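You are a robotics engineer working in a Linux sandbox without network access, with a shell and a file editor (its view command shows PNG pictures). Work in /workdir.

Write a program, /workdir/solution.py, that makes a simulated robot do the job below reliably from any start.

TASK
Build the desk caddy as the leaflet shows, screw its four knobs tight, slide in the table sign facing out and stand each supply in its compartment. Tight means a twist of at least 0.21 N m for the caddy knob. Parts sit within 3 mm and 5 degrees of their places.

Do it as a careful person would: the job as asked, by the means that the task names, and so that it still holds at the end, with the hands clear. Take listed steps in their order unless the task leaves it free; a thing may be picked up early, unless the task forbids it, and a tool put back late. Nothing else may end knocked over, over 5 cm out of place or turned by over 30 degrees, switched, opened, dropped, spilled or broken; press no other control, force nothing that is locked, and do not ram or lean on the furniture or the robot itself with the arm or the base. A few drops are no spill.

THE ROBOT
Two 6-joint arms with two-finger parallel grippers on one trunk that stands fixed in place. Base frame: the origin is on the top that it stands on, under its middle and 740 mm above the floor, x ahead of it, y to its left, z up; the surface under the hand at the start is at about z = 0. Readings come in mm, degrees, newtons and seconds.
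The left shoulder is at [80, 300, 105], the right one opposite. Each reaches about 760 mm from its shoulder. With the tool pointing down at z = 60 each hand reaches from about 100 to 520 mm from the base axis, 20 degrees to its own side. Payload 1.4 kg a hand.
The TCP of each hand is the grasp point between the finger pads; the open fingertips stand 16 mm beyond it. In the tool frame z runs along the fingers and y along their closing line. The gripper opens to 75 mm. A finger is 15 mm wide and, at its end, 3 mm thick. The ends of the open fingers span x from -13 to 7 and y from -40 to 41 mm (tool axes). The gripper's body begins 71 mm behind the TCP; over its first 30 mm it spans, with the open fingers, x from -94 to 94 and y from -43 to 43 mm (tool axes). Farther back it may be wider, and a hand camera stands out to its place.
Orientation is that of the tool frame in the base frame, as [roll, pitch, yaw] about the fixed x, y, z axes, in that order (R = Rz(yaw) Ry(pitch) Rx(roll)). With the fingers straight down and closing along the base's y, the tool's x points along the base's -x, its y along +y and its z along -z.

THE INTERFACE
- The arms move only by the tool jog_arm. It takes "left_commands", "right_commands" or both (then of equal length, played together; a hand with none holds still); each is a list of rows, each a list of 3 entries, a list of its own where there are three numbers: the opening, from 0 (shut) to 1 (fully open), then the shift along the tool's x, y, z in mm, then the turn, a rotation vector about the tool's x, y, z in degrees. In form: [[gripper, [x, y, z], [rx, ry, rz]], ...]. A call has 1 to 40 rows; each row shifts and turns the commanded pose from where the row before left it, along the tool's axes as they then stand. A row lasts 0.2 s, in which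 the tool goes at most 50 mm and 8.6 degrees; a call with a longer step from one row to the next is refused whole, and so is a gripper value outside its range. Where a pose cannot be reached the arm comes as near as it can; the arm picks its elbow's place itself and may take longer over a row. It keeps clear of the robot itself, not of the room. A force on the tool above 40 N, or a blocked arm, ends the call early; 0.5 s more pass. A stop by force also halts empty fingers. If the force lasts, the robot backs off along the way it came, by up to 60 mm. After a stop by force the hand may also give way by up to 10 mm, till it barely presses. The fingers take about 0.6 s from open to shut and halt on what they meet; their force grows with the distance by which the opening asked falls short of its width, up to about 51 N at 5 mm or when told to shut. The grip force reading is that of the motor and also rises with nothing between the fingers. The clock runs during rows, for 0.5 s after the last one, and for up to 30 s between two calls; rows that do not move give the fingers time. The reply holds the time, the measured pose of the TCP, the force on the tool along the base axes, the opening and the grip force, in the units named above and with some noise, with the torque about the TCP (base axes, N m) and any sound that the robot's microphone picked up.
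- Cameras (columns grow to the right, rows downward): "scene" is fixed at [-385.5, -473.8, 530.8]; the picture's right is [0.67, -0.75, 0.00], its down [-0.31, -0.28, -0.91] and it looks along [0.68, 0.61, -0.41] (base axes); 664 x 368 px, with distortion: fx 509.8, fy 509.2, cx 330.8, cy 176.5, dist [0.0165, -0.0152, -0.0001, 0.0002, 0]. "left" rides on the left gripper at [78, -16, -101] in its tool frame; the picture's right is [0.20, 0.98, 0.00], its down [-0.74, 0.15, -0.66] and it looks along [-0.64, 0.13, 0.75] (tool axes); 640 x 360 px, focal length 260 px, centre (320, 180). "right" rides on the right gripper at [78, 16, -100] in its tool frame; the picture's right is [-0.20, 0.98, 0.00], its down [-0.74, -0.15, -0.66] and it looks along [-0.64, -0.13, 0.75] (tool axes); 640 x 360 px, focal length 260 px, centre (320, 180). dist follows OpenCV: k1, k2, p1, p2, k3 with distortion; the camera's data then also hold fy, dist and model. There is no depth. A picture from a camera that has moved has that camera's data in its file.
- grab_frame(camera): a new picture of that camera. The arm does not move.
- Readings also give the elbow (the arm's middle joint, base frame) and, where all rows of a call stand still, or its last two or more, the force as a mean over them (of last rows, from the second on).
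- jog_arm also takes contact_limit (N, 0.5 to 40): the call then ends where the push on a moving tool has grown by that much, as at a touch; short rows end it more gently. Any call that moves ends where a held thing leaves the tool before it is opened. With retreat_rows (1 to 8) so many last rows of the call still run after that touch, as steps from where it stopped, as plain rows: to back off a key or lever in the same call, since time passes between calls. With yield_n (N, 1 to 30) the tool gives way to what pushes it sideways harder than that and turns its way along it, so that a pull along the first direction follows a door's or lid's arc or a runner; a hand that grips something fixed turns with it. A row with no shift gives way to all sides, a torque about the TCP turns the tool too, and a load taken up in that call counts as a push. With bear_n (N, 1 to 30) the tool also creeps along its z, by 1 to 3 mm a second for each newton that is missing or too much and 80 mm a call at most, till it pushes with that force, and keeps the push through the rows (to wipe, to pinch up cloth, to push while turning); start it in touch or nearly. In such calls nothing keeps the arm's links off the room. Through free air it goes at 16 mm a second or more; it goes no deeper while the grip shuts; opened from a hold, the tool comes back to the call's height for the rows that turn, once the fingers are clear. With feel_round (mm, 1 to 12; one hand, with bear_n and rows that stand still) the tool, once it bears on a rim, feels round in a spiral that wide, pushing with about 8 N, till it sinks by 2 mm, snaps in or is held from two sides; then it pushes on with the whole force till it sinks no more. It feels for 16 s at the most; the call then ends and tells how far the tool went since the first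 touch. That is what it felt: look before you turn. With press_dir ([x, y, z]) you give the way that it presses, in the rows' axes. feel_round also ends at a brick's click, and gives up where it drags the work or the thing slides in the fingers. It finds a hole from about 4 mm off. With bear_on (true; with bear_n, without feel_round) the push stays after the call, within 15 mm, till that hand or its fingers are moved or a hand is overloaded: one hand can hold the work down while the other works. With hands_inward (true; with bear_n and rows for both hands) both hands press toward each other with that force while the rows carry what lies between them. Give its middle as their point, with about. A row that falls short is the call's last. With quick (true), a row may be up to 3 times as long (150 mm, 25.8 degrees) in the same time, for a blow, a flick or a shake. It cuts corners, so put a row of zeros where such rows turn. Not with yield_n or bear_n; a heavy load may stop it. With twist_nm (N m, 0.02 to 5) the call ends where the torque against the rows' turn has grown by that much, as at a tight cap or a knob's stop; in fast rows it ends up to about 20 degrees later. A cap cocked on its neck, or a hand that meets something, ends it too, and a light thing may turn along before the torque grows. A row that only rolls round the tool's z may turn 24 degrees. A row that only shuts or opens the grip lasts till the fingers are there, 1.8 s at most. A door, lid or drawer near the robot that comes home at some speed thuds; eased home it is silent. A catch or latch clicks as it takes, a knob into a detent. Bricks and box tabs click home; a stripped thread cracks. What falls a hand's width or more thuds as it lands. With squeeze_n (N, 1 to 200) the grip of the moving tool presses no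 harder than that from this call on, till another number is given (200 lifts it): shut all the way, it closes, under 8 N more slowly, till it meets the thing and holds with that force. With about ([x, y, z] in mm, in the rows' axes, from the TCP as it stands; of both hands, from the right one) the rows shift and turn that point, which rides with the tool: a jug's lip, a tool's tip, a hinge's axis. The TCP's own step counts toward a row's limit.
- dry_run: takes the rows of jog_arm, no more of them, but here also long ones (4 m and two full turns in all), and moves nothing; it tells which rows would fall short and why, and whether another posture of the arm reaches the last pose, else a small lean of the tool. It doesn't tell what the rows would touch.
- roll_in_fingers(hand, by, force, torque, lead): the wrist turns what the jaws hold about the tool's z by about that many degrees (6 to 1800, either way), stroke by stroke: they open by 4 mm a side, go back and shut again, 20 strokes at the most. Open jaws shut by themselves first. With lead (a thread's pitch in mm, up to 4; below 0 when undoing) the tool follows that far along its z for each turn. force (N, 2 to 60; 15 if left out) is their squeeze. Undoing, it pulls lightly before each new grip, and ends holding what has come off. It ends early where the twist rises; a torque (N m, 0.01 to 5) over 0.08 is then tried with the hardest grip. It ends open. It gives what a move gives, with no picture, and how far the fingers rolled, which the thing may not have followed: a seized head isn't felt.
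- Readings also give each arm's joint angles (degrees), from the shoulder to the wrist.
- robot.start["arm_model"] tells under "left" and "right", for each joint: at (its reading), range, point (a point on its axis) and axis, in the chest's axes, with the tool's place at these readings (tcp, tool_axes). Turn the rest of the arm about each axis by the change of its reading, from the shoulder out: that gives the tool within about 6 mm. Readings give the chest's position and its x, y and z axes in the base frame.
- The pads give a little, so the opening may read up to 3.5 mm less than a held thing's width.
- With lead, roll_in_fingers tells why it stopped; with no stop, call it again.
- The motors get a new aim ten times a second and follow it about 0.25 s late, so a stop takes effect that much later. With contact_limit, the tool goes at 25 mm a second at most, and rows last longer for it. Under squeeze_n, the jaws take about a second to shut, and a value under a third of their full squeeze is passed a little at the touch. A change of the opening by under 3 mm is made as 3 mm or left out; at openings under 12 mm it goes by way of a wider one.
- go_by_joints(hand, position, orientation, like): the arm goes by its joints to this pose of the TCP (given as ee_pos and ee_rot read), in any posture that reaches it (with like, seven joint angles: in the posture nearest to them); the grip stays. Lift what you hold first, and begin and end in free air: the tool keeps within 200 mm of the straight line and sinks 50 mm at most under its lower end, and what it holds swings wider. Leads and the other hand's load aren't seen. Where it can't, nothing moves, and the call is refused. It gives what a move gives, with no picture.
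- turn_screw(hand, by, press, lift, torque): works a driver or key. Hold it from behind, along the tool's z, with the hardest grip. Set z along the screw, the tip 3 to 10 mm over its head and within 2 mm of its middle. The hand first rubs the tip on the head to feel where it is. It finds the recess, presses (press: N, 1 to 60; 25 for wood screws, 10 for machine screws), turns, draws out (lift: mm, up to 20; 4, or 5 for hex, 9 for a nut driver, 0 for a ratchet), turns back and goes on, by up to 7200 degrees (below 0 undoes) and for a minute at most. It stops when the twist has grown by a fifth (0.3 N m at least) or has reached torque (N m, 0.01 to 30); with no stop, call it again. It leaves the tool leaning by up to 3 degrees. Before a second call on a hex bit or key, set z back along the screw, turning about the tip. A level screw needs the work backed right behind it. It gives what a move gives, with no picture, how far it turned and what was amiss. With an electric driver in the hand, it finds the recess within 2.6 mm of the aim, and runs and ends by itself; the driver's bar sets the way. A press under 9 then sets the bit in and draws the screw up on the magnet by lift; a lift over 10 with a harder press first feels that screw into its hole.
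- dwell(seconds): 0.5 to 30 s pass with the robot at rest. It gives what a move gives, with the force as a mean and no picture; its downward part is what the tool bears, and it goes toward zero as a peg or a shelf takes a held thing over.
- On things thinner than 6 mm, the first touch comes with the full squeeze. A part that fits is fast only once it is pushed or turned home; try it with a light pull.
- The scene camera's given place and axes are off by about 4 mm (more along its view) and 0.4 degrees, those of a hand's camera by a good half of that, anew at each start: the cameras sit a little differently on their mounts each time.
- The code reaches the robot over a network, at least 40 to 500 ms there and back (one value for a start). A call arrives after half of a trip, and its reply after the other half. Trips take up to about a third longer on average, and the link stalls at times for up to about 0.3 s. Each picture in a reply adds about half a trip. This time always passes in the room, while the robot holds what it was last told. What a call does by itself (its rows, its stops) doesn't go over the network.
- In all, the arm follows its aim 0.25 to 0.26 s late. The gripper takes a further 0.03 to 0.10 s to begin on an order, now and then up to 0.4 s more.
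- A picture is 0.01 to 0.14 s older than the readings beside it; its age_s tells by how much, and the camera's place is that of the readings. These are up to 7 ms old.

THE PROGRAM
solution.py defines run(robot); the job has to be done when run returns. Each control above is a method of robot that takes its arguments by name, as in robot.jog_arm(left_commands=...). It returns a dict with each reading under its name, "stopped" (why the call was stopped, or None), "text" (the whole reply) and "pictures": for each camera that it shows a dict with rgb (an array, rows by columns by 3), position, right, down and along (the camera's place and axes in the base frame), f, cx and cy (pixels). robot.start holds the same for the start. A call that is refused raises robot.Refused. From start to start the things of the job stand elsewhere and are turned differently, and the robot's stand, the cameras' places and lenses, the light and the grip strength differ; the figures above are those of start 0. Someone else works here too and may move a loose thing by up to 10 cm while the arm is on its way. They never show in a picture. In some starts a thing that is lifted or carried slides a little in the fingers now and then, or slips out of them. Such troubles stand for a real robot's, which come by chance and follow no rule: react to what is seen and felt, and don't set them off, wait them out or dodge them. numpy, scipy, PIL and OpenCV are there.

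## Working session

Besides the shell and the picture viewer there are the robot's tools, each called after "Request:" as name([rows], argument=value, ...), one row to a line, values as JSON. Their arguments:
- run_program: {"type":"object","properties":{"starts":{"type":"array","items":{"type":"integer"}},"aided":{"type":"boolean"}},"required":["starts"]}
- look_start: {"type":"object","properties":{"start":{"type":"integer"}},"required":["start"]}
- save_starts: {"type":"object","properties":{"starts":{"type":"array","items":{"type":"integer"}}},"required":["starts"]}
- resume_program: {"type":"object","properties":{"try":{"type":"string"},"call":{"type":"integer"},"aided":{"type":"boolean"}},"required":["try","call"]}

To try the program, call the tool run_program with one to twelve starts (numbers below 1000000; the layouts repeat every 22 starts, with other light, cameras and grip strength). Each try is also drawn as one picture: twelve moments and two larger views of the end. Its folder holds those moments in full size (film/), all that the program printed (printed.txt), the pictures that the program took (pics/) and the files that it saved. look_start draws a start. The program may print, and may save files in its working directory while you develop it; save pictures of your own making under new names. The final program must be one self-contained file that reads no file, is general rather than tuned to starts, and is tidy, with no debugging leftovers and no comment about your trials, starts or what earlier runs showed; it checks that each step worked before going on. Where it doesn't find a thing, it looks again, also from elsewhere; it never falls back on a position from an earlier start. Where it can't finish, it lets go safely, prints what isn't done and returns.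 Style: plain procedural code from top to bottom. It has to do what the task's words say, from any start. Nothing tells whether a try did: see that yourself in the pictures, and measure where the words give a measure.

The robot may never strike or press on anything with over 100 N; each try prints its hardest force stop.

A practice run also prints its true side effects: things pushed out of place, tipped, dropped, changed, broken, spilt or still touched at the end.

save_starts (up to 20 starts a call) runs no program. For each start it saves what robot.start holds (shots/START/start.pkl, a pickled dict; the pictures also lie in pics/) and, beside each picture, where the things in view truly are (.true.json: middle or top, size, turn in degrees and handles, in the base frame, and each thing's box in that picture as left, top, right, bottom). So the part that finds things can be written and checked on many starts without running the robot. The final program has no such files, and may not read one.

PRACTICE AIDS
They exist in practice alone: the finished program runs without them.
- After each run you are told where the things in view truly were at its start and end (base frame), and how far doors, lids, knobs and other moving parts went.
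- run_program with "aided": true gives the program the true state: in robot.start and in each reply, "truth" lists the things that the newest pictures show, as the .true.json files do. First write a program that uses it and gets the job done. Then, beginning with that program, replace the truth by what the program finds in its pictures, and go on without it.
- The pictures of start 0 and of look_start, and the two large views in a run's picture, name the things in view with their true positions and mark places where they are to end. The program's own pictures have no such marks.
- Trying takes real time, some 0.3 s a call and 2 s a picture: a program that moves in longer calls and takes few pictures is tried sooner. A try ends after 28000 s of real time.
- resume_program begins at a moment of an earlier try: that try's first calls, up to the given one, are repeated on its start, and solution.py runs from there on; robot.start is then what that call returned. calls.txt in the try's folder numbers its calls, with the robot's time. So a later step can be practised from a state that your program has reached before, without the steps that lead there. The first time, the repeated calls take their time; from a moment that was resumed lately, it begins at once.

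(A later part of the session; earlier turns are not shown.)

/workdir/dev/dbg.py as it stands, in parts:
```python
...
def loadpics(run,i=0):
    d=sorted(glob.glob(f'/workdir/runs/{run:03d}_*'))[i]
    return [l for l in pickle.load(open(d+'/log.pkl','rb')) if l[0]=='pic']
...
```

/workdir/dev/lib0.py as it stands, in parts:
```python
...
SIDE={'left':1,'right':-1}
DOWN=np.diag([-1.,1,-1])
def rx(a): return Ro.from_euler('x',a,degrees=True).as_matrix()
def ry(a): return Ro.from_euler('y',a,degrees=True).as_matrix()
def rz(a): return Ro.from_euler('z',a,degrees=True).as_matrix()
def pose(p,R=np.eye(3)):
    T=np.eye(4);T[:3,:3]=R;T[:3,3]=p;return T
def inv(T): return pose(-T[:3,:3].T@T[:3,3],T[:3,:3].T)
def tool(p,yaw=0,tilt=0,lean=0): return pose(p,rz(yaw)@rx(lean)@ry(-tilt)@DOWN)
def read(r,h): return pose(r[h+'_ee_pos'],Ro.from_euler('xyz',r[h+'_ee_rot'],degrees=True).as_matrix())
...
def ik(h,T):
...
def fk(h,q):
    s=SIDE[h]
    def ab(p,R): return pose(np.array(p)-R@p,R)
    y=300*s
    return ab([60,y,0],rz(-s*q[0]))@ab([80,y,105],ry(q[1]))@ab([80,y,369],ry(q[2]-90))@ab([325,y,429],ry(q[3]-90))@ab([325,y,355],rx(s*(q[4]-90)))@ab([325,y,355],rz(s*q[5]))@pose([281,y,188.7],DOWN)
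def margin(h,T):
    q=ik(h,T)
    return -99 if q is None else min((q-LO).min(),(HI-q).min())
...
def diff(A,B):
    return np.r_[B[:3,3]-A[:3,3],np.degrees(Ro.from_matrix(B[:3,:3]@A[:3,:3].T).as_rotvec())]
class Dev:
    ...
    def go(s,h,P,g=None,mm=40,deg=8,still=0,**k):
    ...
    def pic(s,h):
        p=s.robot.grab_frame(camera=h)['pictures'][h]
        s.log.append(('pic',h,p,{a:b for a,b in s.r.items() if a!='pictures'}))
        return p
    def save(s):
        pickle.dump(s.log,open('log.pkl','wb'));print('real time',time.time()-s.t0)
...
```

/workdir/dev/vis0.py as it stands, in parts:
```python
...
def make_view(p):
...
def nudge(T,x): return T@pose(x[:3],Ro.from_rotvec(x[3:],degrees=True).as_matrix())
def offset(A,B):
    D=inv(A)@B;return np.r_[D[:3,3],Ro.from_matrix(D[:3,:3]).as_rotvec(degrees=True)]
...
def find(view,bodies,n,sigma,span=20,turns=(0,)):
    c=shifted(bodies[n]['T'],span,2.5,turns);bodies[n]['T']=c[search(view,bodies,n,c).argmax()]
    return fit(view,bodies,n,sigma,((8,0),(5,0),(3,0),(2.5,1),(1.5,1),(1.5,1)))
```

```bash
cd /workdir; cat runs/007_start0/printed.txt; cat > dev/g3.py <<'E'
for f in ['lib0','vis0','models0','dbg']: exec(open(f'/workdir/dev/{f}.py').read())
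L=loadpics(7);T0=pose([263,215,0],rz(87));X0=None
for l in L:
    v=make_view(l[2]);b=[dict(model=BASE,T=T0.copy())];r=find(v,b,0,[20,20,10,5,5,5])
    M=read(l[3],'left');X=T0@inv(b[0]['T']);Tt=X@M
    print(diff(M,Tt),ik('left',Tt)-ik('left',M),round(r['n']))
E
python3 dev/g3.py
```

```text
0.0 [-0.69  0.33 -0.28 -0.81 -0.6  -1.19] [ 0.69 -0.33  0.28  0.81  0.6   1.19] [3.6, 0.6, 1.7] [-0.08, -0.02, -0.06]
0.25 [-0.37  0.31 -0.3  -0.69 -0.12 -0.58] [ 0.62 -0.06  0.55  0.94  0.37  0.83] [2.4, 1.3, 0.3] [-0.01, -0.04, -0.05]
0.5 [ 0.1   0.37 -0.18  0.13  0.38  0.14] [0.4  0.13 0.68 0.37 0.12 0.36] [-5.9, 1.0, -4.4] [0.07, 0.0, 0.05]
0.75 [ 0.22  0.3  -0.21  0.1   0.45  0.25] [0.53 0.45 0.96 0.65 0.3  0.5 ] [-3.2, 1.7, -2.8] [0.02, -0.04, 0.02]
1.0 [0.54 0.45 0.2  0.38 0.81 0.37] [0.46 0.55 0.8  0.62 0.19 0.63] [-3.8, 3.3, -3.3] [-0.04, -0.04, -0.06]
1.25 [0.77 0.69 0.4  0.63 0.86 0.52] [0.48 0.56 0.85 0.62 0.39 0.73] [-2.5, 2.4, -2.3] [-0.05, -0.02, -0.05]
1.5 [1.1  1.06 0.68 0.95 1.35 1.08] [0.4  0.44 0.82 0.55 0.15 0.42] [0.5, -0.6, -0.2] [0.04, 0.0, 0.03]
1.75 [1.39 1.32 0.91 1.29 1.47 1.29] [0.36 0.43 0.84 0.46 0.28 0.46] [-2.4, 2.2, -2.4] [-0.07, -0.03, -0.04]
2.0 [1.39 1.34 0.93 1.29 1.47 1.29] [0.61 0.66 1.07 0.71 0.53 0.71] [-3.0, 1.9, -2.2] [-0.03, -0.02, -0.07]
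1.75 [1.45 1.4  0.99 1.28 1.47 1.25] [0.3  0.35 0.76 0.47 0.28 0.5 ] [-2.2, 2.2, -2.5] [-0.01, -0.04, -0.07]
1.5 [1.45 1.4  0.99 1.28 1.47 1.25] [0.05 0.1  0.51 0.22 0.03 0.25] [-2.5, 1.3, -1.3] [-0.03, -0.04, -0.08]
1.25 [1.4  1.38 1.09 1.27 1.32 1.29] [-0.15 -0.13  0.16 -0.02 -0.07 -0.04] [2.9, -0.8, 1.0] [0.04, 0.04, 0.0]
1.0 [1.19 1.35 1.04 1.25 1.32 1.28] [-0.19 -0.35 -0.04 -0.25 -0.32 -0.28] [-0.6, -0.1, -0.3] [0.09, 0.03, 0.04]
0.75 [1.08 1.38 1.1  1.3  1.18 1.27] [-0.33 -0.63 -0.35 -0.55 -0.43 -0.52] [1.3, -2.4, 0.4] [0.05, 0.0, 0.04]
0.5 [0.86 1.28 1.11 1.26 1.15 1.14] [-0.36 -0.78 -0.61 -0.76 -0.65 -0.64] [-0.5, -1.7, -0.7] [0.03, 0.01, 0.08]
0.25 [0.57 0.99 0.83 0.77 0.87 0.73] [-0.32 -0.74 -0.58 -0.52 -0.62 -0.48] [6.3, -2.7, 2.9] [0.08, 0.02, 0.01]
0.0 [0.51 0.57 0.42 0.38 0.67 0.64] [-0.51 -0.57 -0.42 -0.38 -0.67 -0.64] [2.7, -1.6, 1.1] [0.06, 0.05, 0.05]
-0.25 [-0.02  0.42  0.48  0.44  0.    0.4 ] [-0.23 -0.67 -0.73 -0.69 -0.25 -0.65] [3.8, -3.0, 1.2] [0.0, 0.04, 0.08]
-0.5 [-0.19  0.26  0.38  0.13 -0.15 -0.08] [-0.31 -0.76 -0.88 -0.63 -0.35 -0.42] [2.8, -3.2, 1.6] [0.02, 0.04, 0.06]
-0.75 [-0.22  0.14  0.23  0.1  -0.15 -0.12] [-0.53 -0.89 -0.98 -0.85 -0.6  -0.63] [3.4, -2.1, 2.1] [0.06, 0.02, 0.05]
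-1.0 [-0.77 -0.49 -0.53 -0.37 -0.43 -0.48] [-0.23 -0.51 -0.47 -0.63 -0.57 -0.52] [4.1, -3.5, 2.8] [0.1, 0.09, 0.13]
-1.25 [-0.76 -0.75 -0.81 -0.65 -0.63 -0.69] [-0.49 -0.5  -0.44 -0.6  -0.62 -0.56] [2.4, -1.4, 1.8] [0.04, 0.05, 0.05]
-1.5 [-1.07 -1.09 -1.05 -0.89 -0.76 -0.81] [-0.43 -0.41 -0.45 -0.61 -0.74 -0.69] [3.1, -1.6, 1.5] [0.03, 0.07, 0.06]
-1.75 [-1.49 -1.16 -1.17 -1.09 -1.47 -1.43] [-0.26 -0.59 -0.58 -0.66 -0.28 -0.32] [2.5, -2.8, 2.2] [0.03, 0.05, 0.08]
-2.0 [-1.71 -1.23 -1.33 -1.43 -1.66 -1.46] [-0.29 -0.77 -0.67 -0.57 -0.34 -0.54] [2.7, -1.6, 2.4] [0.05, 0.05, 0.1]
-1.75 [-1.73 -1.26 -1.35 -1.42 -1.66 -1.47] [-0.02 -0.49 -0.4  -0.33 -0.09 -0.28] [2.5, -3.0, 1.6] [0.07, 0.04, 0.05]
-1.5 [-1.64 -1.23 -1.34 -1.39 -1.41 -1.19] [ 0.14 -0.27 -0.16 -0.11 -0.09 -0.31] [-2.7, -0.2, -1.6] [0.04, -0.07, 0.09]
-1.25 [-1.54 -1.22 -1.33 -1.39 -1.41 -1.19] [ 0.29 -0.03  0.08  0.14  0.16 -0.06] [0.1, 0.5, 0.0] [-0.02, -0.04, 0.05]
-1.0 [-1.46 -1.22 -1.37 -1.37 -1.33 -1.21] [0.46 0.22 0.37 0.37 0.33 0.21] [-2.5, 0.5, -1.2] [0.0, -0.02, 0.03]
-0.75 [-1.29 -1.19 -1.33 -1.35 -0.96 -1.05] [0.54 0.44 0.58 0.6  0.21 0.3 ] [-0.9, 3.4, -1.5] [-0.06, -0.04, -0.04]
-0.5 [-1.02 -0.93 -1.1  -0.96 -0.89 -0.95] [0.52 0.43 0.6  0.46 0.39 0.45] [-4.7, 4.1, -4.2] [-0.04, -0.05, -0.03]
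-0.25 [-0.69 -0.88 -1.1  -0.98 -0.52 -0.82] [0.44 0.63 0.85 0.73 0.27 0.57] [-2.3, 1.9, -1.9] [-0.09, -0.04, -0.1]
0.0 [-0.27 -0.27 -0.65 -0.37 -0.33 -0.66] [0.27 0.27 0.65 0.37 0.33 0.66] [-2.8, 2.3, -2.2] [-0.08, -0.03, -0.07]
dw [-0.25 -0.24 -0.6  -0.35 -0.33 -0.65]
dw [-0.2  -0.28 -0.61 -0.39 -0.26 -0.6 ]
dw [-0.18 -0.26 -0.56 -0.37 -0.26 -0.58]
dw [-0.16 -0.23 -0.51 -0.35 -0.26 -0.57]
1.5 [1.08 0.85 0.67 0.97 1.12 1.04]
-1.5 [-1.08 -1.06 -0.95 -0.8  -1.06 -1.12]
1.2 [0.67 0.64 0.71 1.05 0.78 0.32]
-1.2 [-0.92 -0.46 -0.36 -0.55 -0.88 -1.04]
1.0 [0.54 0.6  0.58 0.92 0.72 0.59]
-1.0 [-0.75 -0.58 -0.45 -0.62 -0.49 -0.49]
0.8 [0.46 0.04 0.19 0.59 0.72 0.48]
-0.8 [-0.44 -0.02  0.11 -0.19 -0.42 -0.26]
0.6 [0.26 0.03 0.11 0.2  0.32 0.37]
-0.6 [-0.13  0.15 -0.05 -0.29 -0.45 -0.13]
0 [-0.15  0.13 -0.08 -0.3   0.05 -0.15]
real time 27.914791584014893
[ 0.11 -2.1  -1.64  1.13 -2.15 -1.57] [ 1.77 -1.32  1.33 -1.71  1.74  0.05] 523
[ 0.08 -2.08 -1.67  1.12 -2.14 -1.58] [ 1.75 -1.33  1.34 -1.72  1.72  0.02] 521
[-0.01 -2.25 -1.89  1.16 -2.28 -1.64] [ 1.9  -1.42  1.46 -1.82  1.84  0.12] 551
[ 0.04 -2.31 -1.87  1.11 -2.27 -1.6 ] [ 1.87 -1.4   1.45 -1.82  1.8   0.13] 544
[-0.15 -2.29 -2.13  1.17 -2.32 -1.65] [ 1.94 -1.46  1.56 -1.89  1.89  0.17] 558
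[-0.14 -2.43 -2.15  1.08 -2.31 -1.65] [ 1.92 -1.45  1.56 -1.9   1.81  0.16] 550
[-0.14 -2.28 -2.09  1.04 -2.33 -1.67] [ 1.87 -1.49  1.58 -1.92  1.78  0.1 ] 547
[-0.39 -3.02 -1.88  1.13 -2.28 -1.89] [ 2.1  -1.41  1.47 -1.81  1.84  0.11] 546
[-0.47 -3.29 -2.    1.2  -2.31 -1.89] [ 2.21 -1.41  1.49 -1.83  1.92  0.21] 546
[-0.55 -3.11 -2.13  1.22 -2.34 -1.9 ] [ 2.2  -1.48  1.57 -1.9   1.93  0.15] 542
[-0.38 -2.97 -1.94  1.26 -2.3  -1.82] [ 2.15 -1.43  1.48 -1.83  1.94  0.16] 546
[-0.37 -2.86 -1.87  1.25 -2.27 -1.84] [ 2.12 -1.42  1.45 -1.79  1.9   0.11] 550
[-0.34 -3.   -1.99  1.32 -2.28 -1.79] [ 2.19 -1.41  1.46 -1.81  1.97  0.2 ] 536
[-0.46 -2.4  -1.7   1.3  -2.22 -1.81] [ 2.03 -1.44  1.41 -1.71  1.9   0.01] 539
[-0.14 -2.19 -1.99  1.32 -2.33 -1.6 ] [ 1.98 -1.5   1.52 -1.86  1.97  0.17] 548
[-0.13 -2.02 -1.96  1.2  -2.31 -1.55] [ 1.85 -1.52  1.54 -1.87  1.84  0.11] 537
[ 0.17 -1.97 -1.78  1.13 -2.23 -1.54] [ 1.76 -1.4   1.41 -1.79  1.75  0.05] 534
[-0.01 -2.18 -2.08  1.11 -2.26 -1.6 ] [ 1.84 -1.43  1.5  -1.87  1.77  0.08] 551
```

```bash
cd /workdir; cat > dev/e4.py <<'E'
def run(robot):
    d=Dev(robot);h='left'
    P=tool([290,215,135],20,5);d.go(h,P,still=2)
    def at(v):
        Q=P.copy();Q[:3,3]+=v;return Q
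    for ax in range(3):
        for a in list(np.arange(0,10,.4))+list(np.arange(10,-0.01,-.4)):
            d.go(h,at(np.eye(3)[ax]*a))
    for rep in range(3):
        for k in range(10):
            d.go(h,at([8,8,12]));d.go(h,P,mm=[40,5,2][rep])
    for k in range(10):
        d.go(h,at([0,0,15]));d.go(h,P,mm=5)
    for k in range(10):
        d.go(h,at([0,0,15]));d.go(h,P,mm=5,contact_limit=20)
    d.save()
E
cat dev/lib0.py dev/e4.py > solution.py
```

```text
(no output)
```

Request:
run_program(starts=[1])

```text
start 1: the program ran to its end; ended at 255 s after 254 calls; force stops 0; side effects: none; picture: runs/008_start1/film.png
truly, at the start (base frame, mm): caddy base middle [253.0, -191.0, 40.0], turned -105.0 degrees; corner post middle [141.0, 173.0, 33.0], turned 91.0 degrees; corner post middle [245.0, 131.0, 33.0], turned 111.0 degrees; corner post middle [347.0, -75.0, 33.0], turned 108.0 degrees; red caddy wall middle [203.0, 5.0, 36.0], turned -90.0 degrees; yellow caddy wall middle [294.0, 5.0, 36.0], turned -90.0 degrees; green caddy wall middle [338.0, 5.0, 36.0], turned -90.0 degrees; blue caddy wall middle [250.0, 5.0, 36.0], turned -90.0 degrees; lower divider middle [255.0, -355.0, 35.0], turned -90.0 degrees; upper divider middle [295.0, -355.0, 35.0], turned -90.0 degrees; table sign middle [190.0, -355.0, 30.0], turned -90.0 degrees; crayon tube middle [168.0, -454.0, 51.0], turned 129.0 degrees; glue stick middle [374.0, -379.0, 55.0], turned -103.0 degrees; glue bottle middle [100.0, -418.0, 65.0], turned -37.0 degrees; pencil tube middle [456.0, -368.0, 56.0], turned 81.0 degrees; caddy knob middle [320.0, 104.0, 7.0], turned 9.0 degrees
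truly, at the end (base frame, mm): caddy base middle [253.0, -191.0, 40.0], turned -105.0 degrees; corner post middle [141.0, 173.0, 33.0], turned 91.0 degrees; corner post middle [245.0, 131.0, 33.0], turned 111.0 degrees; corner post middle [347.0, -75.0, 33.0], turned 108.0 degrees; red caddy wall middle [203.0, 5.0, 36.0], turned -90.0 degrees; yellow caddy wall middle [294.0, 5.0, 36.0], turned -90.0 degrees; green caddy wall middle [338.0, 5.0, 36.0], turned -90.0 degrees; blue caddy wall middle [250.0, 5.0, 36.0], turned -90.0 degrees; lower divider middle [255.0, -355.0, 35.0], turned -90.0 degrees; upper divider middle [295.0, -355.0, 35.0], turned -90.0 degrees; table sign middle [190.0, -355.0, 30.0], turned -90.0 degrees; crayon tube middle [168.0, -454.0, 51.0], turned 129.0 degrees; glue stick middle [374.0, -379.0, 55.0], turned -103.0 degrees; glue bottle middle [100.0, -418.0, 65.0], turned -37.0 degrees; pencil tube middle [456.0, -368.0, 56.0], turned 81.0 degrees; caddy knob middle [320.0, 104.0, 7.0], turned 9.0 degrees
real time 120.04374980926514
```

```bash
cd /workdir; cat > tools/plot.py <<'E'
import cv2,numpy as np
COL=[(0,0,220),(0,150,0),(220,0,0),(0,150,220),(180,0,180),(150,150,0),(0,0,0),(120,120,120)]
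def plot(series,title='',W=800,H=260,x=None,dots=False):
    im=np.full((H,W,3),255,np.uint8);S=[np.array(s,float) for s in series]
    X=[np.arange(len(s)) for s in S] if x is None else ([np.array(a,float) for a in x] if np.ndim(x[0]) else [np.array(x,float)]*len(S))
    lo,hi=min(np.nanmin(s) for s in S),max(np.nanmax(s) for s in S)+1e-9;x0,x1=min(a.min() for a in X),max(a.max() for a in X)+1e-9
    fy=lambda v:(H-18-(v-lo)/(hi-lo)*(H-36));fx=lambda v:40+(v-x0)/(x1-x0)*(W-50)
    def ticks(a,b):
        st=10**np.floor(np.log10((b-a)/3));st*=5 if (b-a)/st>20 else 2 if (b-a)/st>10 else 1
        return np.arange(np.ceil(a/st)*st,b,st)
    for v in ticks(lo,hi): cv2.line(im,(40,int(fy(v))),(W,int(fy(v))),(225,225,225));cv2.putText(im,f'{v:.3g}',(2,int(fy(v))+4),0,.35,(0,0,0))
    for v in ticks(x0,x1): cv2.line(im,(int(fx(v)),0),(int(fx(v)),H-15),(225,225,225));cv2.putText(im,f'{v:.4g}',(int(fx(v))-8,H-3),0,.35,(0,0,0))
    for k,(s,a) in enumerate(zip(S,X)):
        pts=np.c_[fx(a),fy(s)].astype(np.int32)
        if not dots: cv2.polylines(im,[pts],False,COL[k%8],1,cv2.LINE_AA)
        for p in pts: cv2.circle(im,tuple(int(z) for z in p),2 if dots else 1,COL[k%8],-1)
    cv2.putText(im,title,(60,12),0,.45,(0,0,0));return im
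E
cat > dev/g4.py <<'E'
for f in ['lib0','vis0','models0','dbg']: exec(open(f'/workdir/dev/{f}.py').read())
from plot import plot
L=pickle.load(open('runs/008_start1/log.pkl','rb'));h='left'
P=L[0][2];C=np.array([diff(P,l[2]) for l in L]);M=np.array([diff(P,read(l[3],h)) for l in L])
qc=np.array([ik(h,l[2]) for l in L]);qm=np.array([ik(h,read(l[3],h)) for l in L])
ims=[plot(list(C[:154,:3].T)+list(M[:154,:3].T),'cmd xyz, meas xyz',1200,330),plot(list((qc-qm)[:154].T),'joint lag',1200,260),plot(list((qm-qc[0])[:154].T),'joint',1200,260)]
cv2.imwrite('v/a.png',np.vstack(ims))
for k in range(5):
    m=M[155+20*k:175+20*k:2];print(m.mean(0),m.std(0),(qc-qm)[155+20*k:175+20*k:2].mean(0),qm[155+20*k:175+20*k:2].std(0))
print(M[215:235:2,:3].T)
E
python3 dev/g4.py
```

```text
[ 0.51  0.7  -1.15 -0.07  0.81  0.02] [0.94 0.48 0.91 0.02 0.06 0.  ] [ 0.36 -0.75  0.38 -0.38  0.32  0.32] [0.1  0.22 0.37 0.19 0.02 0.1 ]
[ 0.98  0.85 -1.15 -0.07  0.76 -0.08] [0.69 0.71 1.09 0.04 0.11 0.01] [ 0.4  -0.8   0.44 -0.33  0.31  0.47] [0.13 0.16 0.33 0.25 0.03 0.13]
[-1.05  2.09  0.03 -0.06  0.75 -0.08] [1.81 0.7  0.88 0.02 0.04 0.  ] [ 0.53 -0.3   0.23 -0.6   0.31  0.59] [0.11 0.41 0.26 0.21 0.02 0.12]
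[-3.22  1.83  3.09 -0.17  0.32  0.02] [0.98 0.58 0.71 0.08 0.27 0.06] [ 0.35  0.52  0.17 -0.93  0.27  0.31] [0.09 0.08 0.17 0.16 0.02 0.05]
[-2.62  1.61  2.51 -0.17  0.24  0.03] [0.46 0.31 0.51 0.05 0.1  0.07] [ 0.32  0.46  0.1  -0.73  0.25  0.28] [0.06 0.03 0.14 0.1  0.03 0.03]
[[-3.9 -4.9 -4.6 -3.3 -3.3 -2.9 -2.6 -2.1 -1.6 -3. ]
 [ 2.6  2.4  2.1  1.9  2.   1.5  1.8  1.5  0.4  2.1]
 [ 2.6  2.4  2.2  3.5  3.4  3.4  4.1  3.2  4.1  2. ]]
```

View /workdir/v/a.png

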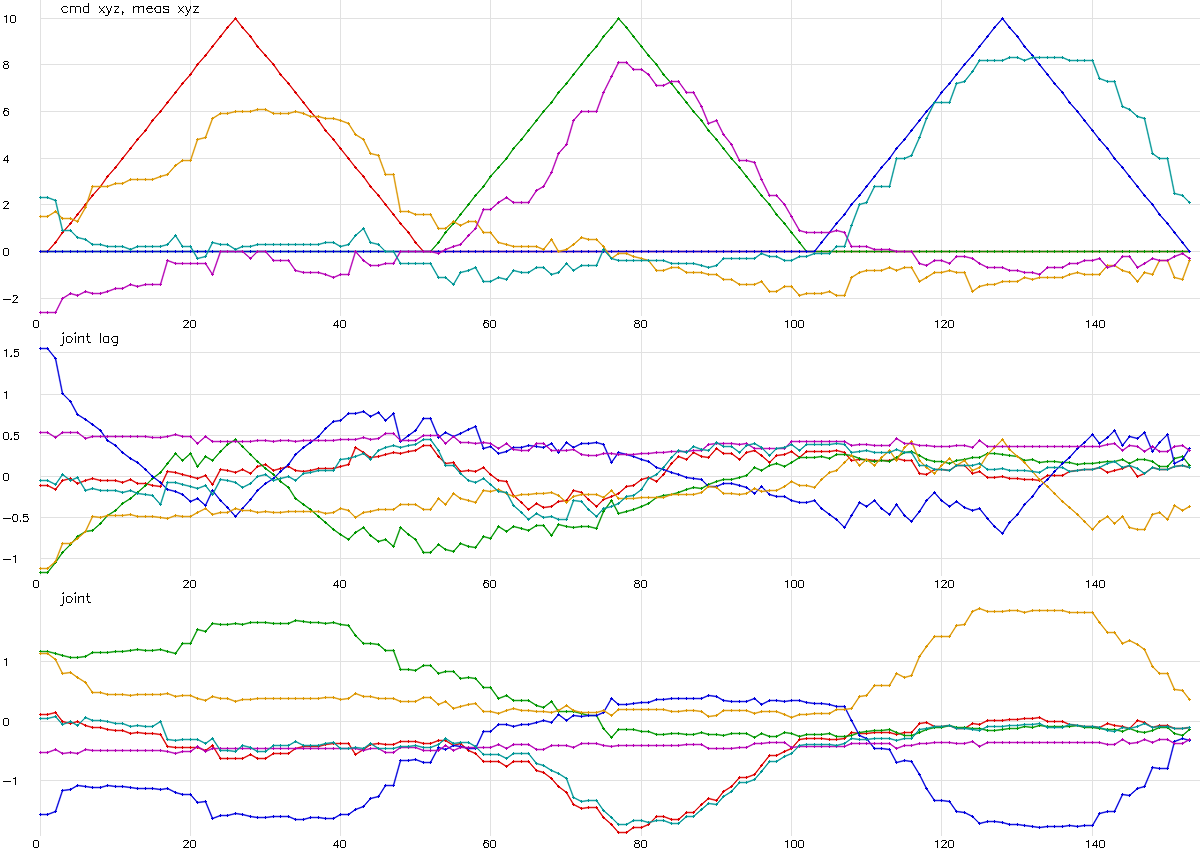

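```bash
cd /workdir; cat > dev/e5.py <<'E'
def run(robot):
    d=Dev(robot);B=[t for t in robot.start['truth'] if t['name']=='caddy base'][0]
    c=np.array(B['centre'][:2]);rng=np.random.default_rng(1)
    print(B)
    for h in SIDE:
        home=d.cmd[h].copy();sh=np.array([60,300*SIDE[h]]);az=np.degrees(np.arctan2(*(c-sh)[::-1]))
        if np.linalg.norm(c-sh)>450: continue
        n=0;last=0
        d.go(h,tool([300,300*SIDE[h],180],0,10))
        for k in range(3000):
            yaw=az+rng.uniform(-105,105);tilt=rng.uniform(-20,30);z=rng.uniform(155,230)
            dd=rng.uniform(-30,60)*np.array([np.cos(np.radians(yaw)),np.sin(np.radians(yaw))])+rng.uniform(-60,60,2)
            P=tool([*(c-dd),z],yaw,tilt,rng.uniform(-10,10))
            if margin(h,P)<4 or abs(yaw-last)>120 or P[0,3]>360 or P[0,3]<150: continue
            A=d.cmd[h];rv=Ro.from_matrix(A[:3,:3].T@P[:3,:3]).as_rotvec()
            if min(margin(h,pose(A[:3,3]*(1-t)+P[:3,3]*t,A[:3,:3]@Ro.from_rotvec(rv*t).as_matrix())) for t in np.linspace(0,1,12))<2: continue
            cam=P@pose([78,0,-101]);ax=P[:3,:3]@[-.45,0,.89];hit=cam[:3,3]-ax*cam[2,3]/ax[2]
            if np.linalg.norm(hit[:2]-c)>70: continue
            last=yaw;d.go(h,P,still=1);d.pic(h);n+=1
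            if n>=20: break
        d.go(h,tool([300,300*SIDE[h],180],0,10));d.go(h,home)
    d.save()
E
cat dev/lib0.py dev/e5.py > solution.py
```

```text
(no output)
```

Request:
run_program(starts=[5,13,6], aided=true)

```text
start 5: the program ran to its end; ended at 103 s after 86 calls; force stops 0; side effects: none; picture: runs/009_start5/film.png
truly, at the start (base frame, mm): caddy base middle [262.0, 4.0, 40.0], turned -78.0 degrees; corner post middle [252.0, 331.0, 33.0], turned -177.0 degrees; corner post middle [448.0, 265.0, 33.0], turned -175.0 degrees; corner post middle [145.0, 286.0, 33.0], turned 81.0 degrees; corner post middle [155.0, 411.0, 33.0], turned 61.0 degrees; red caddy wall middle [203.0, 205.0, 36.0], turned -90.0 degrees; yellow caddy wall middle [294.0, 205.0, 36.0], turned -90.0 degrees; green caddy wall middle [338.0, 205.0, 36.0], turned -90.0 degrees; blue caddy wall middle [250.0, 205.0, 36.0], turned -90.0 degrees; lower divider middle [255.0, -155.0, 35.0], turned -90.0 degrees; upper divider middle [295.0, -155.0, 35.0], turned -90.0 degrees; table sign middle [190.0, -155.0, 30.0], turned -90.0 degrees; crayon tube middle [255.0, -287.0, 51.0], turned 101.0 degrees; glue stick middle [364.0, -273.0, 55.0], turned -36.0 degrees; glue bottle middle [356.0, -170.0, 65.0], turned 73.0 degrees; pencil tube middle [122.0, -174.0, 56.0], turned -145.0 degrees
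truly, at the end (base frame, mm): caddy base middle [262.0, 4.0, 40.0], turned -78.0 degrees; corner post middle [252.0, 331.0, 33.0], turned -177.0 degrees; corner post middle [448.0, 265.0, 33.0], turned -175.0 degrees; corner post middle [145.0, 286.0, 33.0], turned 81.0 degrees; corner post middle [155.0, 411.0, 33.0], turned 61.0 degrees; red caddy wall middle [203.0, 205.0, 36.0], turned -90.0 degrees; yellow caddy wall middle [294.0, 205.0, 36.0], turned -90.0 degrees; green caddy wall middle [338.0, 205.0, 36.0], turned -90.0 degrees; blue caddy wall middle [250.0, 205.0, 36.0], turned -90.0 degrees; lower divider middle [255.0, -155.0, 35.0], turned -90.0 degrees; upper divider middle [295.0, -155.0, 35.0], turned -90.0 degrees; table sign middle [190.0, -155.0, 30.0], turned -90.0 degrees; crayon tube middle [255.0, -287.0, 51.0], turned 101.0 degrees; glue stick middle [364.0, -273.0, 55.0], turned -36.0 degrees; glue bottle middle [356.0, -170.0, 65.0], turned 73.0 degrees; pencil tube middle [122.0, -174.0, 56.0], turned -145.0 degrees
{'name': 'caddy base', 'centre': [262.0, 4.0, 40.0], 'size': [140.0, 140.0, 80.0], 'yaw': -78.0, 'tilt': 0, 'foot_top_z': [0.0, 81.0]}
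real time 60.4158661365509

start 13: the program ran to its end; ended at 114 s after 86 calls; force stops 0; side effects: none; picture: runs/009_start13/film.png
truly, at the start (base frame, mm): caddy base middle [198.0, 9.0, 40.0], turned 56.0 degrees; corner post middle [307.0, 304.0, 33.0], turned -117.0 degrees; corner post middle [399.0, 233.0, 33.0], turned 57.0 degrees; corner post middle [359.0, 320.0, 33.0], turned 8.0 degrees; red caddy wall middle [203.0, 205.0, 36.0], turned -90.0 degrees; yellow caddy wall middle [294.0, 205.0, 36.0], turned -90.0 degrees; green caddy wall middle [338.0, 205.0, 36.0], turned -90.0 degrees; blue caddy wall middle [250.0, 205.0, 36.0], turned -90.0 degrees; lower divider middle [255.0, -155.0, 35.0], turned -90.0 degrees; upper divider middle [295.0, -155.0, 35.0], turned -90.0 degrees; table sign middle [190.0, -155.0, 30.0], turned -90.0 degrees; crayon tube middle [359.0, -74.0, 51.0], turned -110.0 degrees; glue bottle middle [510.0, -202.0, 65.0], turned -159.0 degrees; pencil tube middle [100.0, -169.0, 56.0], turned -171.0 degrees; caddy knob middle [329.0, 71.0, 7.0], turned -94.0 degrees; caddy knob middle [124.0, 151.0, 7.0], turned 5.0 degrees
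truly, at the end (base frame, mm): caddy base middle [198.0, 9.0, 40.0], turned 56.0 degrees; corner post middle [307.0, 304.0, 33.0], turned -117.0 degrees; corner post middle [399.0, 233.0, 33.0], turned 57.0 degrees; corner post middle [359.0, 320.0, 33.0], turned 8.0 degrees; red caddy wall middle [203.0, 205.0, 36.0], turned -90.0 degrees; yellow caddy wall middle [294.0, 205.0, 36.0], turned -90.0 degrees; green caddy wall middle [338.0, 205.0, 36.0], turned -90.0 degrees; blue caddy wall middle [250.0, 205.0, 36.0], turned -90.0 degrees; lower divider middle [255.0, -155.0, 35.0], turned -90.0 degrees; upper divider middle [295.0, -155.0, 35.0], turned -90.0 degrees; table sign middle [190.0, -155.0, 30.0], turned -90.0 degrees; crayon tube middle [359.0, -74.0, 51.0], turned -110.0 degrees; glue stick middle [170.0, -357.0, 55.0], turned -155.0 degrees; glue bottle middle [510.0, -202.0, 65.0], turned -159.0 degrees; pencil tube middle [100.0, -169.0, 56.0], turned -171.0 degrees; caddy knob middle [329.0, 71.0, 7.0], turned -94.0 degrees
{'name': 'caddy base', 'centre': [198.0, 9.0, 40.0], 'size': [140.0, 140.0, 80.0], 'yaw': 56.0, 'tilt': 0, 'foot_top_z': [0.0, 81.0]}
real time 62.74965524673462

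start 6: the program ran to its end; ended at 67 s after 43 calls; force stops 0; side effects: none; picture: runs/009_start6/film.png
truly, at the start (base frame, mm): caddy base middle [273.0, 127.0, 40.0], turned 75.0 degrees; corner post middle [119.0, 144.0, 33.0], turned 130.0 degrees; corner post middle [139.0, 406.0, 33.0], turned -176.0 degrees; corner post middle [330.0, 424.0, 33.0], turned -85.0 degrees; corner post middle [58.0, 481.0, 33.0], turned 84.0 degrees; red caddy wall middle [203.0, 305.0, 36.0], turned -90.0 degrees; yellow caddy wall middle [294.0, 305.0, 36.0], turned -90.0 degrees; green caddy wall middle [338.0, 305.0, 36.0], turned -90.0 degrees; blue caddy wall middle [250.0, 305.0, 36.0], turned -90.0 degrees; lower divider middle [255.0, -55.0, 35.0], turned -90.0 degrees; upper divider middle [295.0, -55.0, 35.0], turned -90.0 degrees; table sign middle [190.0, -55.0, 30.0], turned -90.0 degrees; crayon tube middle [320.0, -214.0, 51.0], turned 122.0 degrees; glue stick middle [80.0, -67.0, 55.0], turned -179.0 degrees; glue bottle middle [428.0, -239.0, 65.0], turned -59.0 degrees; pencil tube middle [216.0, -121.0, 56.0], turned 67.0 degrees
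truly, at the end (base frame, mm): caddy base middle [273.0, 127.0, 40.0], turned 75.0 degrees; corner post middle [119.0, 144.0, 33.0], turned 130.0 degrees; corner post middle [139.0, 406.0, 33.0], turned -176.0 degrees; corner post middle [58.0, 481.0, 33.0], turned 84.0 degrees; red caddy wall middle [203.0, 305.0, 36.0], turned -90.0 degrees; yellow caddy wall middle [294.0, 305.0, 36.0], turned -90.0 degrees; green caddy wall middle [338.0, 305.0, 36.0], turned -90.0 degrees; blue caddy wall middle [250.0, 305.0, 36.0], turned -90.0 degrees; lower divider middle [255.0, -55.0, 35.0], turned -90.0 degrees; upper divider middle [295.0, -55.0, 35.0], turned -90.0 degrees; table sign middle [190.0, -55.0, 30.0], turned -90.0 degrees; crayon tube middle [320.0, -214.0, 51.0], turned 122.0 degrees; glue stick middle [80.0, -67.0, 55.0], turned -179.0 degrees; glue bottle middle [428.0, -239.0, 65.0], turned -59.0 degrees; pencil tube middle [216.0, -121.0, 56.0], turned 67.0 degrees; caddy knob middle [297.0, 502.0, 7.0], turned 18.0 degrees
{'name': 'caddy base', 'centre': [273.0, 127.0, 40.0], 'size': [140.0, 140.0, 80.0], 'yaw': 75.0, 'tilt': 0, 'foot_top_z': [0.0, 81.0]}
real time 35.26426362991333
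```

```bash
cd /workdir; ls -d runs/*
```

```text
runs/002_start1
runs/004_start0
runs/005_start0
runs/006_start0
runs/007_start0
runs/008_start1
runs/009_start13
runs/009_start5
runs/009_start6
```

```bash
cd /workdir; cat > dev/g5.py <<'E'
for f in ['lib0','vis0','models0','dbg']: exec(open(f'/workdir/dev/{f}.py').read())
from scipy.optimize import least_squares
def grav(h,q):
    a1=np.radians(q[1]);a2=a1+np.radians(q[2]-13.76);T=fk(h,q);u=np.array([np.cos(np.radians(q[0])),-SIDE[h]*np.sin(np.radians(q[0]))])
    r4=20+264*np.sin(a1)+252*np.sin(a2);g=((T[:3,3]+T[:3,:3]@[-40,0,-130])[:2]-[60,300*SIDE[h]])
    rg=g@u
    t4=(rg-r4)*1.0;t3=t4+252*np.sin(a2)*1.9;t1=t3+264*np.sin(a1)*3.4
    return np.array([t1,t3,t4])/500
D={}
for run,i,T0 in [(6,0,pose([263,215,0],rz(87))),(9,0,pose([198,9,0],rz(56))),(9,1,pose([262,4,0],rz(-78))),(9,2,pose([273,127,0],rz(75)))]:
  L=loadpics(run,i)
  for h in SIDE:
    obs=[];prev=None
    for l in L:
        if l[1]!=h: continue
        v=make_view(l[2]);b=[dict(model=BASE,T=T0.copy())];r=find(v,b,0,[20,20,10,5,5,5],30)
        r=fit(v,b,0,[20,20,10,5,5,5],((5,0),(3,0),(2.5,1),(1.5,1)))
        M=read(l[3],h);q=ik(h,M);dq=np.sign(q-prev) if prev is not None else 0*q;prev=q
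        if r['n']>0.5*r['of'] and r['n']>280: obs.append((q,inv(M)@v['C'],inv(v['C'])@b[0]['T'],r['H'],dq))
    if len(obs)<8: continue
    D[run,i,h]=(T0,obs)
    print(run,i,h,len(obs),'mount',np.mean([o[1][:3,3] for o in obs],0),np.std([o[1][:3,3] for o in obs],0))
    mount=obs[0][1]
    for mode in range(4):
        def res(x,raw=False):
            out=[]
            for q,mt,X,H,dq in obs:
                e=x[:6].copy()
                if mode>=2: e[1:4]+=x[15:18]*grav(h,q)
                if mode>=3: e+=x[18:24]*dq
                C=fk(h,q+e)@nudge(mt,x[6:12]*(mode>=1))
                out.append(offset(nudge(T0,[x[12],x[13],0,0,0,x[14]]),C@X))
            out=np.array(out)
            if raw: return out
            return np.r_[(out/[.5,.5,.5,.2,.2,.15]).ravel(),x[:6]/3,x[6:9]/2,x[9:12]/.3,x[12:15]/.3,x[15:18]/1,x[18:]/.2]
        x=least_squares(res,np.zeros(24),loss='soft_l1').x
        print('  ',mode,'rms',res(x,1).std(0),'off',x[:6],*(['cam',x[6:12]] if mode else []),*(['g',x[15:18]] if mode>1 else []),*(['bl',x[18:]] if mode>2 else []))
pickle.dump(D,open('dev/cal.pkl','wb'))
E
python3 dev/g5.py
```

```text
6 0 left 21 mount [  78.52  -15.89 -101.37] [0.44 0.37 0.17]
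   0 rms [0.9  1.03 0.43 0.13 0.33 0.14] off [ 1.36 -0.42  0.6  -2.11  1.44 -1.48]
   1 rms [0.47 0.66 0.5  0.15 0.29 0.15] off [ 1.26 -0.51  0.8  -2.1   1.49 -1.44] cam [-1.34 -1.02 -1.06 -0.22 -0.01  0.1 ]
   2 rms [0.45 0.4  0.4  0.11 0.31 0.15] off [ 1.32 -0.9  -0.08 -1.83  1.53 -1.41] cam [-1.07 -1.77 -0.26 -0.21 -0.06  0.04] g [0.28 0.8  4.6 ]
   3 rms [0.48 0.37 0.38 0.11 0.3  0.09] off [ 1.32 -0.79  0.19 -1.98  1.53 -1.46] cam [-1.15 -1.27 -0.58 -0.2  -0.06  0.05] g [0.24 0.58 2.85] bl [-0.1   0.01  0.02 -0.03 -0.02 -0.06]
9 0 left 14 mount [  77.81  -16.18 -101.19] [0.41 0.66 0.18]
   0 rms [2.82 3.39 1.16 0.16 0.25 0.18] off [-1.04  2.35 -0.69  1.57 -0.02 -7.76]
   1 rms [1.48 1.04 0.89 0.2  0.19 0.19] off [-1.43  2.15 -2.    3.16 -0.05 -7.45] cam [-3.94 -2.43  6.84 -0.07  0.01  0.21]
   2 rms [1.42 0.96 0.82 0.18 0.18 0.19] off [-1.45  2.5  -2.77  3.43 -0.08 -7.5 ] cam [-3.98 -3.25  7.9  -0.09  0.02  0.22] g [-0.24  0.41  2.17]
   3 rms [1.12 0.94 0.83 0.19 0.17 0.06] off [-1.49  2.38 -2.14  3.02 -0.09 -7.44] cam [-3.89 -1.73  6.64 -0.1   0.02  0.22] g [-0.17  0.26  1.11] bl [-0.2   0.    0.02 -0.05  0.01 -0.04]
9 0 right 20 mount [  78.05   16.11 -100.25] [0.2  0.23 0.11]
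   0 rms [1.42 2.3  0.69 0.1  0.15 0.15] off [-0.6  -0.52  1.1   1.26  0.02 -0.06]
   1 rms [0.54 0.77 0.67 0.11 0.15 0.15] off [-0.7   0.2   0.71  0.89 -0.01 -0.03] cam [ 2.94 -0.53 -3.37  0.05  0.06 -0.06]
   2 rms [0.54 0.78 0.67 0.11 0.15 0.15] off [-0.7   0.21  0.79  0.89 -0.01 -0.03] cam [ 2.94 -0.53 -3.37  0.05  0.06 -0.06] g [-0.01 -0.09  0.1 ]
   3 rms [0.55 0.45 0.62 0.09 0.13 0.09] off [-0.61  0.18  0.97  0.75  0.06 -0.06] cam [ 2.84 -0.41 -4.34 -0.02  0.06 -0.06] g [ 0.12 -0.22  0.45] bl [-0.12  0.04  0.09  0.02 -0.04 -0.04]
9 1 left 19 mount [  78.4   -16.45 -101.43] [0.33 0.42 0.14]
   0 rms [3.71 2.6  1.53 0.15 0.19 0.2 ] off [-1.6   0.65  0.82  2.05 -0.67 -1.03]
   1 rms [1.21 1.05 1.02 0.16 0.17 0.19] off [-1.69  1.16 -0.49  2.72 -0.7  -0.64] cam [-2.35 -3.84  0.03  0.22  0.01  0.14]
   2 rms [1.1  1.01 1.   0.15 0.17 0.19] off [-1.67  1.49 -0.58  2.79 -0.68 -0.56] cam [-2.23 -4.3   0.35  0.21 -0.02  0.11] g [-0.19 -0.12  3.  ]
   3 rms [1.17 0.74 1.03 0.13 0.16 0.09] off [-1.7   1.57  0.33  2.28 -0.71 -0.68] cam [-2.08 -2.6  -1.3   0.21 -0.    0.13] g [-0.29 -0.44  1.21] bl [-0.17 -0.03 -0.08 -0.05 -0.07 -0.02]
9 1 right 13 mount [  78.37   16.14 -100.26] [0.23 0.28 0.13]
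   0 rms [2.33 2.2  1.49 0.17 0.2  0.19] off [-0.58  3.16 -1.53  3.41  2.14 -1.01]
   1 rms [1.92 0.87 0.95 0.14 0.21 0.18] off [-0.86  2.41 -2.33  4.81  1.97 -0.83] cam [ 0.2  -0.23  8.9   0.29 -0.06 -0.08]
   2 rms [1.89 0.81 0.85 0.15 0.21 0.18] off [-0.93  3.2  -3.1   4.94  1.94 -0.9 ] cam [ 0.72 -0.44  8.86  0.28 -0.07 -0.12] g [-0.44  0.44  1.4 ]
   3 rms [1.28 0.68 0.81 0.14 0.21 0.12] off [-1.11  3.15 -2.79  4.92  1.89 -0.92] cam [ 1.48 -0.4   8.15  0.25 -0.08 -0.17] g [-0.27  0.    0.17] bl [-0.18 -0.02  0.06 -0.07 -0.04 -0.01]
9 2 left 20 mount [  78.22  -16.57 -101.3 ] [0.55 0.27 0.2 ]
   0 rms [1.21 1.11 0.44 0.18 0.16 0.17] off [ 1.14  0.43 -0.19 -0.07  2.01 -0.67]
   1 rms [0.77 0.44 0.4  0.15 0.14 0.17] off [ 0.97  0.12  0.27 -0.3   1.94 -0.64] cam [-1.55  1.92  0.37  0.11  0.06  0.14]
   2 rms [0.77 0.43 0.4  0.15 0.14 0.17] off [ 0.96  0.06  0.09 -0.32  1.94 -0.64] cam [-1.57  1.94  0.37  0.11  0.06  0.15] g [0.05 0.2  0.64]
   3 rms [0.58 0.4  0.37 0.14 0.15 0.1 ] off [ 0.97  0.07  0.46 -0.34  1.94 -0.63] cam [-1.58  1.98  0.18  0.1   0.04  0.12] g [ 0.09 -0.18  0.35] bl [-0.13 -0.04 -0.01 -0.03 -0.05 -0.05]
```

```bash
cd /workdir; cat > dev/g6.py <<'E'
for f in ['lib0','vis0','models0','dbg']: exec(open(f'/workdir/dev/{f}.py').read())
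from scipy.optimize import least_squares
exec(open('dev/g5.py').read().split('D={}')[0].split('least_squares')[1])
D=pickle.load(open('dev/cal.pkl','rb'))
def fk2(h,q,l):
    s=SIDE[h]
    def ab(p,R): return pose(np.array(p)-R@p,R)
    y=300*s
    return ab([60,y,0],rz(-s*q[0]))@ab([80,y,105],ry(q[1]))@pose([0,0,l[0]])@ab([80,y,369],ry(q[2]-90))@pose([l[1],0,0])@ab([325,y,429],ry(q[3]-90))@ab([325,y,355],rx(s*(q[4]-90)))@ab([325,y,355],rz(s*q[5]))@pose([281,y,188.7],DOWN)
for (run,i,h),(T0,obs) in D.items():
    mt0=obs[0][1].copy();mt0[:3,3]=np.mean([o[1][:3,3] for o in obs],0)
    E=np.array([diff(fk(h,q),T0@inv(X)@inv(mt0)) for q,mt,X,H,dq in obs]);print(run,i,h,'tcp err',E.mean(0),E.std(0))
    for mode in ['cw','cwb','cwbf','cwbfs','cwbfl','cwbfg']:
        def res(x,raw=False):
            out=[]
            for q,mt,X,H,dq in obs:
                e=x[:6].copy()
                if 'g' in mode: e[1:4]+=x[15:18]*grav(h,q)
                if 'b' in mode: e+=x[18:24]*dq
                if 's' in mode: e+=x[27:33]*(q-[0,10,90,80,90,0])/50
                C=pose(x[24:27]*('w' in mode))@fk2(h,q+e,x[33:35]*('l' in mode))@nudge(mt0 if 'f' in mode else mt,x[6:12])
                out.append(offset(nudge(T0,[x[12],x[13],0,0,0,x[14]]),C@X))
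            out=np.array(out)
            if raw: return out
            return np.r_[(out/[.5,.5,.5,.2,.2,.15]).ravel(),x[:6]/3,x[6:9]/2,x[9:12]/.3,x[12:15]/.3,x[15:18]/1,x[18:24]/.2,x[24:27]/20,x[27:33]/1,x[33:35]/3]
        x=least_squares(res,np.zeros(35),loss='soft_l1').x
        print('  ',mode,'rms',res(x,1).std(0),*(['off',x[:6],'cam',x[6:9],'w',x[24:27]] if mode=='cwbf' else []),*(['g',x[15:18]] if 'g' in mode else []),*(['s',x[27:33]] if 's' in mode else []),*(['l',x[33:35]] if 'l' in mode else []))
E
python3 dev/g6.py
```

```text
6 0 left tcp err [-0.97  0.28 -1.65  1.32 -2.01 -1.82] [1.16 2.54 1.31 0.36 0.46 0.14]
   cw rms [0.48 0.33 0.45 0.14 0.3  0.15]
   cwb rms [0.45 0.28 0.4  0.13 0.29 0.08]
   cwbf rms [0.41 0.36 0.41 0.14 0.28 0.08] off [ 0.15 -0.34  0.43 -1.97  1.45 -1.62] cam [-1.61  2.01 -3.78] w [-6.46 -3.09 -4.95]
   cwbfs rms [0.35 0.31 0.34 0.14 0.29 0.08] s [-0.15  0.15 -0.07 -0.42 -0.67 -0.03]
   cwbfl rms [0.39 0.35 0.38 0.14 0.29 0.08] l [-0.74 -0.98]
   cwbfg rms [0.38 0.34 0.35 0.14 0.28 0.08] g [0.24 0.16 0.61]
9 0 left tcp err [ 6.33  3.64 -8.28  2.95  0.72 -6.73] [2.16 2.42 1.72 1.42 0.46 0.19]
   cw rms [0.79 0.9  0.95 0.24 0.19 0.19]
   cwb rms [0.57 0.87 0.88 0.22 0.19 0.06]
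   cwbf rms [0.52 0.85 1.   0.17 0.2  0.06] off [-0.5   0.48 -2.44  5.25 -0.1  -7.19] cam [-4.03  2.06  2.34] w [ 10.03  -6.29 -16.56]
   cwbfs rms [0.56 0.69 0.95 0.16 0.19 0.07] s [ 0.09 -0.1  -0.98 -0.54  0.16 -0.02]
   cwbfl rms [0.49 0.8  0.93 0.18 0.21 0.07] l [-1.59 -4.15]
   cwbfg rms [0.47 0.82 0.95 0.18 0.21 0.07] g [0.55 0.15 0.49]
9 0 right tcp err [-1.42 -9.52 -2.33 -1.78  0.59 -0.53] [2.61 2.15 0.78 0.23 0.24 0.17]
   cw rms [0.54 0.73 0.7  0.1  0.15 0.15]
   cwb rms [0.55 0.47 0.6  0.09 0.12 0.09]
   cwbf rms [0.63 0.51 0.57 0.1  0.13 0.11] off [-0.79  0.38 -0.52  2.    0.05 -0.21] cam [ 3.13  0.07 -5.08] w [-0.48  1.23 -6.19]
   cwbfs rms [0.61 0.48 0.55 0.1  0.12 0.11] s [-0.2   0.2   0.05 -0.3  -0.32  0.02]
   cwbfl rms [0.63 0.5  0.57 0.1  0.13 0.11] l [-0.53 -0.72]
   cwbfg rms [0.63 0.51 0.56 0.1  0.13 0.11] g [ 0.09 -0.12  0.27]
9 1 left tcp err [ 0.26 11.66 -6.86  2.65  2.23  0.6 ] [2.8  4.26 1.92 0.81 0.35 0.22]
   cw rms [0.97 0.88 1.02 0.15 0.18 0.19]
   cwb rms [1.05 0.54 1.03 0.13 0.18 0.09]
   cwbf rms [1.04 0.61 1.   0.14 0.18 0.1 ] off [-1.36  0.61 -1.62  4.38 -0.72 -0.64] cam [-2.17 -0.34 -3.48] w [  3.94  -1.95 -12.81]
   cwbfs rms [0.91 0.69 0.83 0.17 0.13 0.1 ] s [ 0.3  -0.15 -0.24 -0.2   0.84 -0.04]
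   cwbfl rms [1.04 0.62 1.   0.14 0.17 0.1 ] l [ 0.2  -0.26]
   cwbfg rms [1.05 0.62 1.01 0.14 0.17 0.1 ] g [-0.04 -0.27  0.3 ]
9 1 right tcp err [ 6.56 -9.42 -8.01 -5.54  0.66  0.98] [3.02 1.3  1.4  0.21 0.6  0.15]
   cw rms [1.07 0.54 0.89 0.13 0.17 0.2 ]
   cwb rms [0.61 0.43 0.8  0.12 0.17 0.13]
   cwbf rms [0.58 0.46 0.79 0.12 0.17 0.13] off [ 0.74  0.61  1.2   3.33  1.92 -0.26] cam [1.97 2.76 4.32] w [15.33  1.71  0.45]
   cwbfs rms [0.43 0.33 0.59 0.1  0.14 0.09] s [-0.84  1.11 -0.03 -0.92 -0.27  0.05]
   cwbfl rms [0.54 0.44 0.81 0.13 0.17 0.13] l [ 0.12 -1.65]
   cwbfg rms [0.37 0.41 0.56 0.14 0.15 0.13] g [1.09 0.55 0.38]
9 2 left tcp err [ 1.03 -1.04 -0.45  1.77 -1.3  -0.65] [1.39 1.7  1.45 0.13 0.19 0.2 ]
   cw rms [0.71 0.42 0.44 0.14 0.15 0.17]
   cwb rms [0.54 0.39 0.4  0.13 0.16 0.1 ]
   cwbf rms [0.53 0.42 0.41 0.14 0.17 0.09] off [ 0.15  0.07 -0.56  0.59  1.99 -0.71] cam [-1.2   2.57 -0.13] w [-2.21 -4.12 -4.63]
   cwbfs rms [0.49 0.4  0.37 0.14 0.15 0.09] s [ 0.1   0.2  -0.17  0.45  0.27 -0.02]
   cwbfl rms [0.48 0.41 0.4  0.14 0.17 0.09] l [-1.6  -1.32]
   cwbfg rms [0.46 0.43 0.38 0.15 0.16 0.09] g [ 0.24 -0.51 -0.24]
```

```bash
cd /workdir; cat > dev/e6.py <<'E'
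def tr(r,n='caddy base'): return [(t['centre'],t['yaw'],t['tilt']) for t in r['truth'] if t['name']==n]
def run(robot):
    d=Dev(robot)
    for h in SIDE:
        d.go(h,tool([380,300*SIDE[h],260],0,50))
        for g in (1,.75,.5,.3,.12,0):
            r=d.go(h,d.cmd[h],g,still=5);d.pic(h);print(g,r[h+'_gripper_width'],r[h+'_finger_force'])
    h='left'
    d.go(h,tool([270,215,140],0,0));d.go(h,tool([263,215,35],0,0))
    r=robot.jog_arm(left_commands=[[0,[0,0,0],[0,0,0]]]*10,bear_n=6);print(r['text'][:420],r['stopped']);print([k for k in r if k not in d.r])
    for k in range(2):
        r=robot.jog_arm(left_commands=[[0,[0,1.5,0],[0,0,0]]]*8,bear_n=6);print(r['left_ee_pos'],r['left_wrist_force'],r['stopped'],r['t'])
        print(tr(robot.grab_frame(camera='left')))
    r=robot.jog_arm(left_commands=[[0,[0,0,-25],[0,0,0]]]*4);print(r['left_ee_pos'],r['left_ee_rot'])
    d.cmd[h]=read(r,h)
    s=rz(87)@[54,54,0]+[263,215,0]
    d.go(h,tool([s[0],s[1],120],0,0),0.4);d.go(h,tool([s[0],s[1],45],0,0))
    r=d.go(h,d.cmd[h],0,still=5);print(r['left_gripper_width'],r['left_finger_force'],tr(robot.grab_frame(camera='left')))
    for k in range(1,4):
        r=d.go(h,tool([s[0],s[1]-8*k,45],0,0),still=3);print(r['left_ee_pos'],r['left_mean force'],tr(robot.grab_frame(camera='left')))
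    for k in range(1,4):
        r=d.go(h,tool([s[0],s[1]-24,45+8*k],0,0),still=3);print(r['left_ee_pos'],r['left_mean force'],tr(robot.grab_frame(camera='left')))
    d.go(h,tool([s[0],s[1]-24,45],0,0),mm=5)
    for k in range(1,5):
        d.go(h,tool([s[0],s[1]-24-10*k,45],0,0))
    d.go(h,d.cmd[h],.5,still=3);d.go(h,tool([s[0],s[1]-64,130],0,0));print(tr(robot.grab_frame(camera='left')))
    d.save()
E
cat dev/lib0.py dev/e6.py > solution.py
```

```text
(no output)
```

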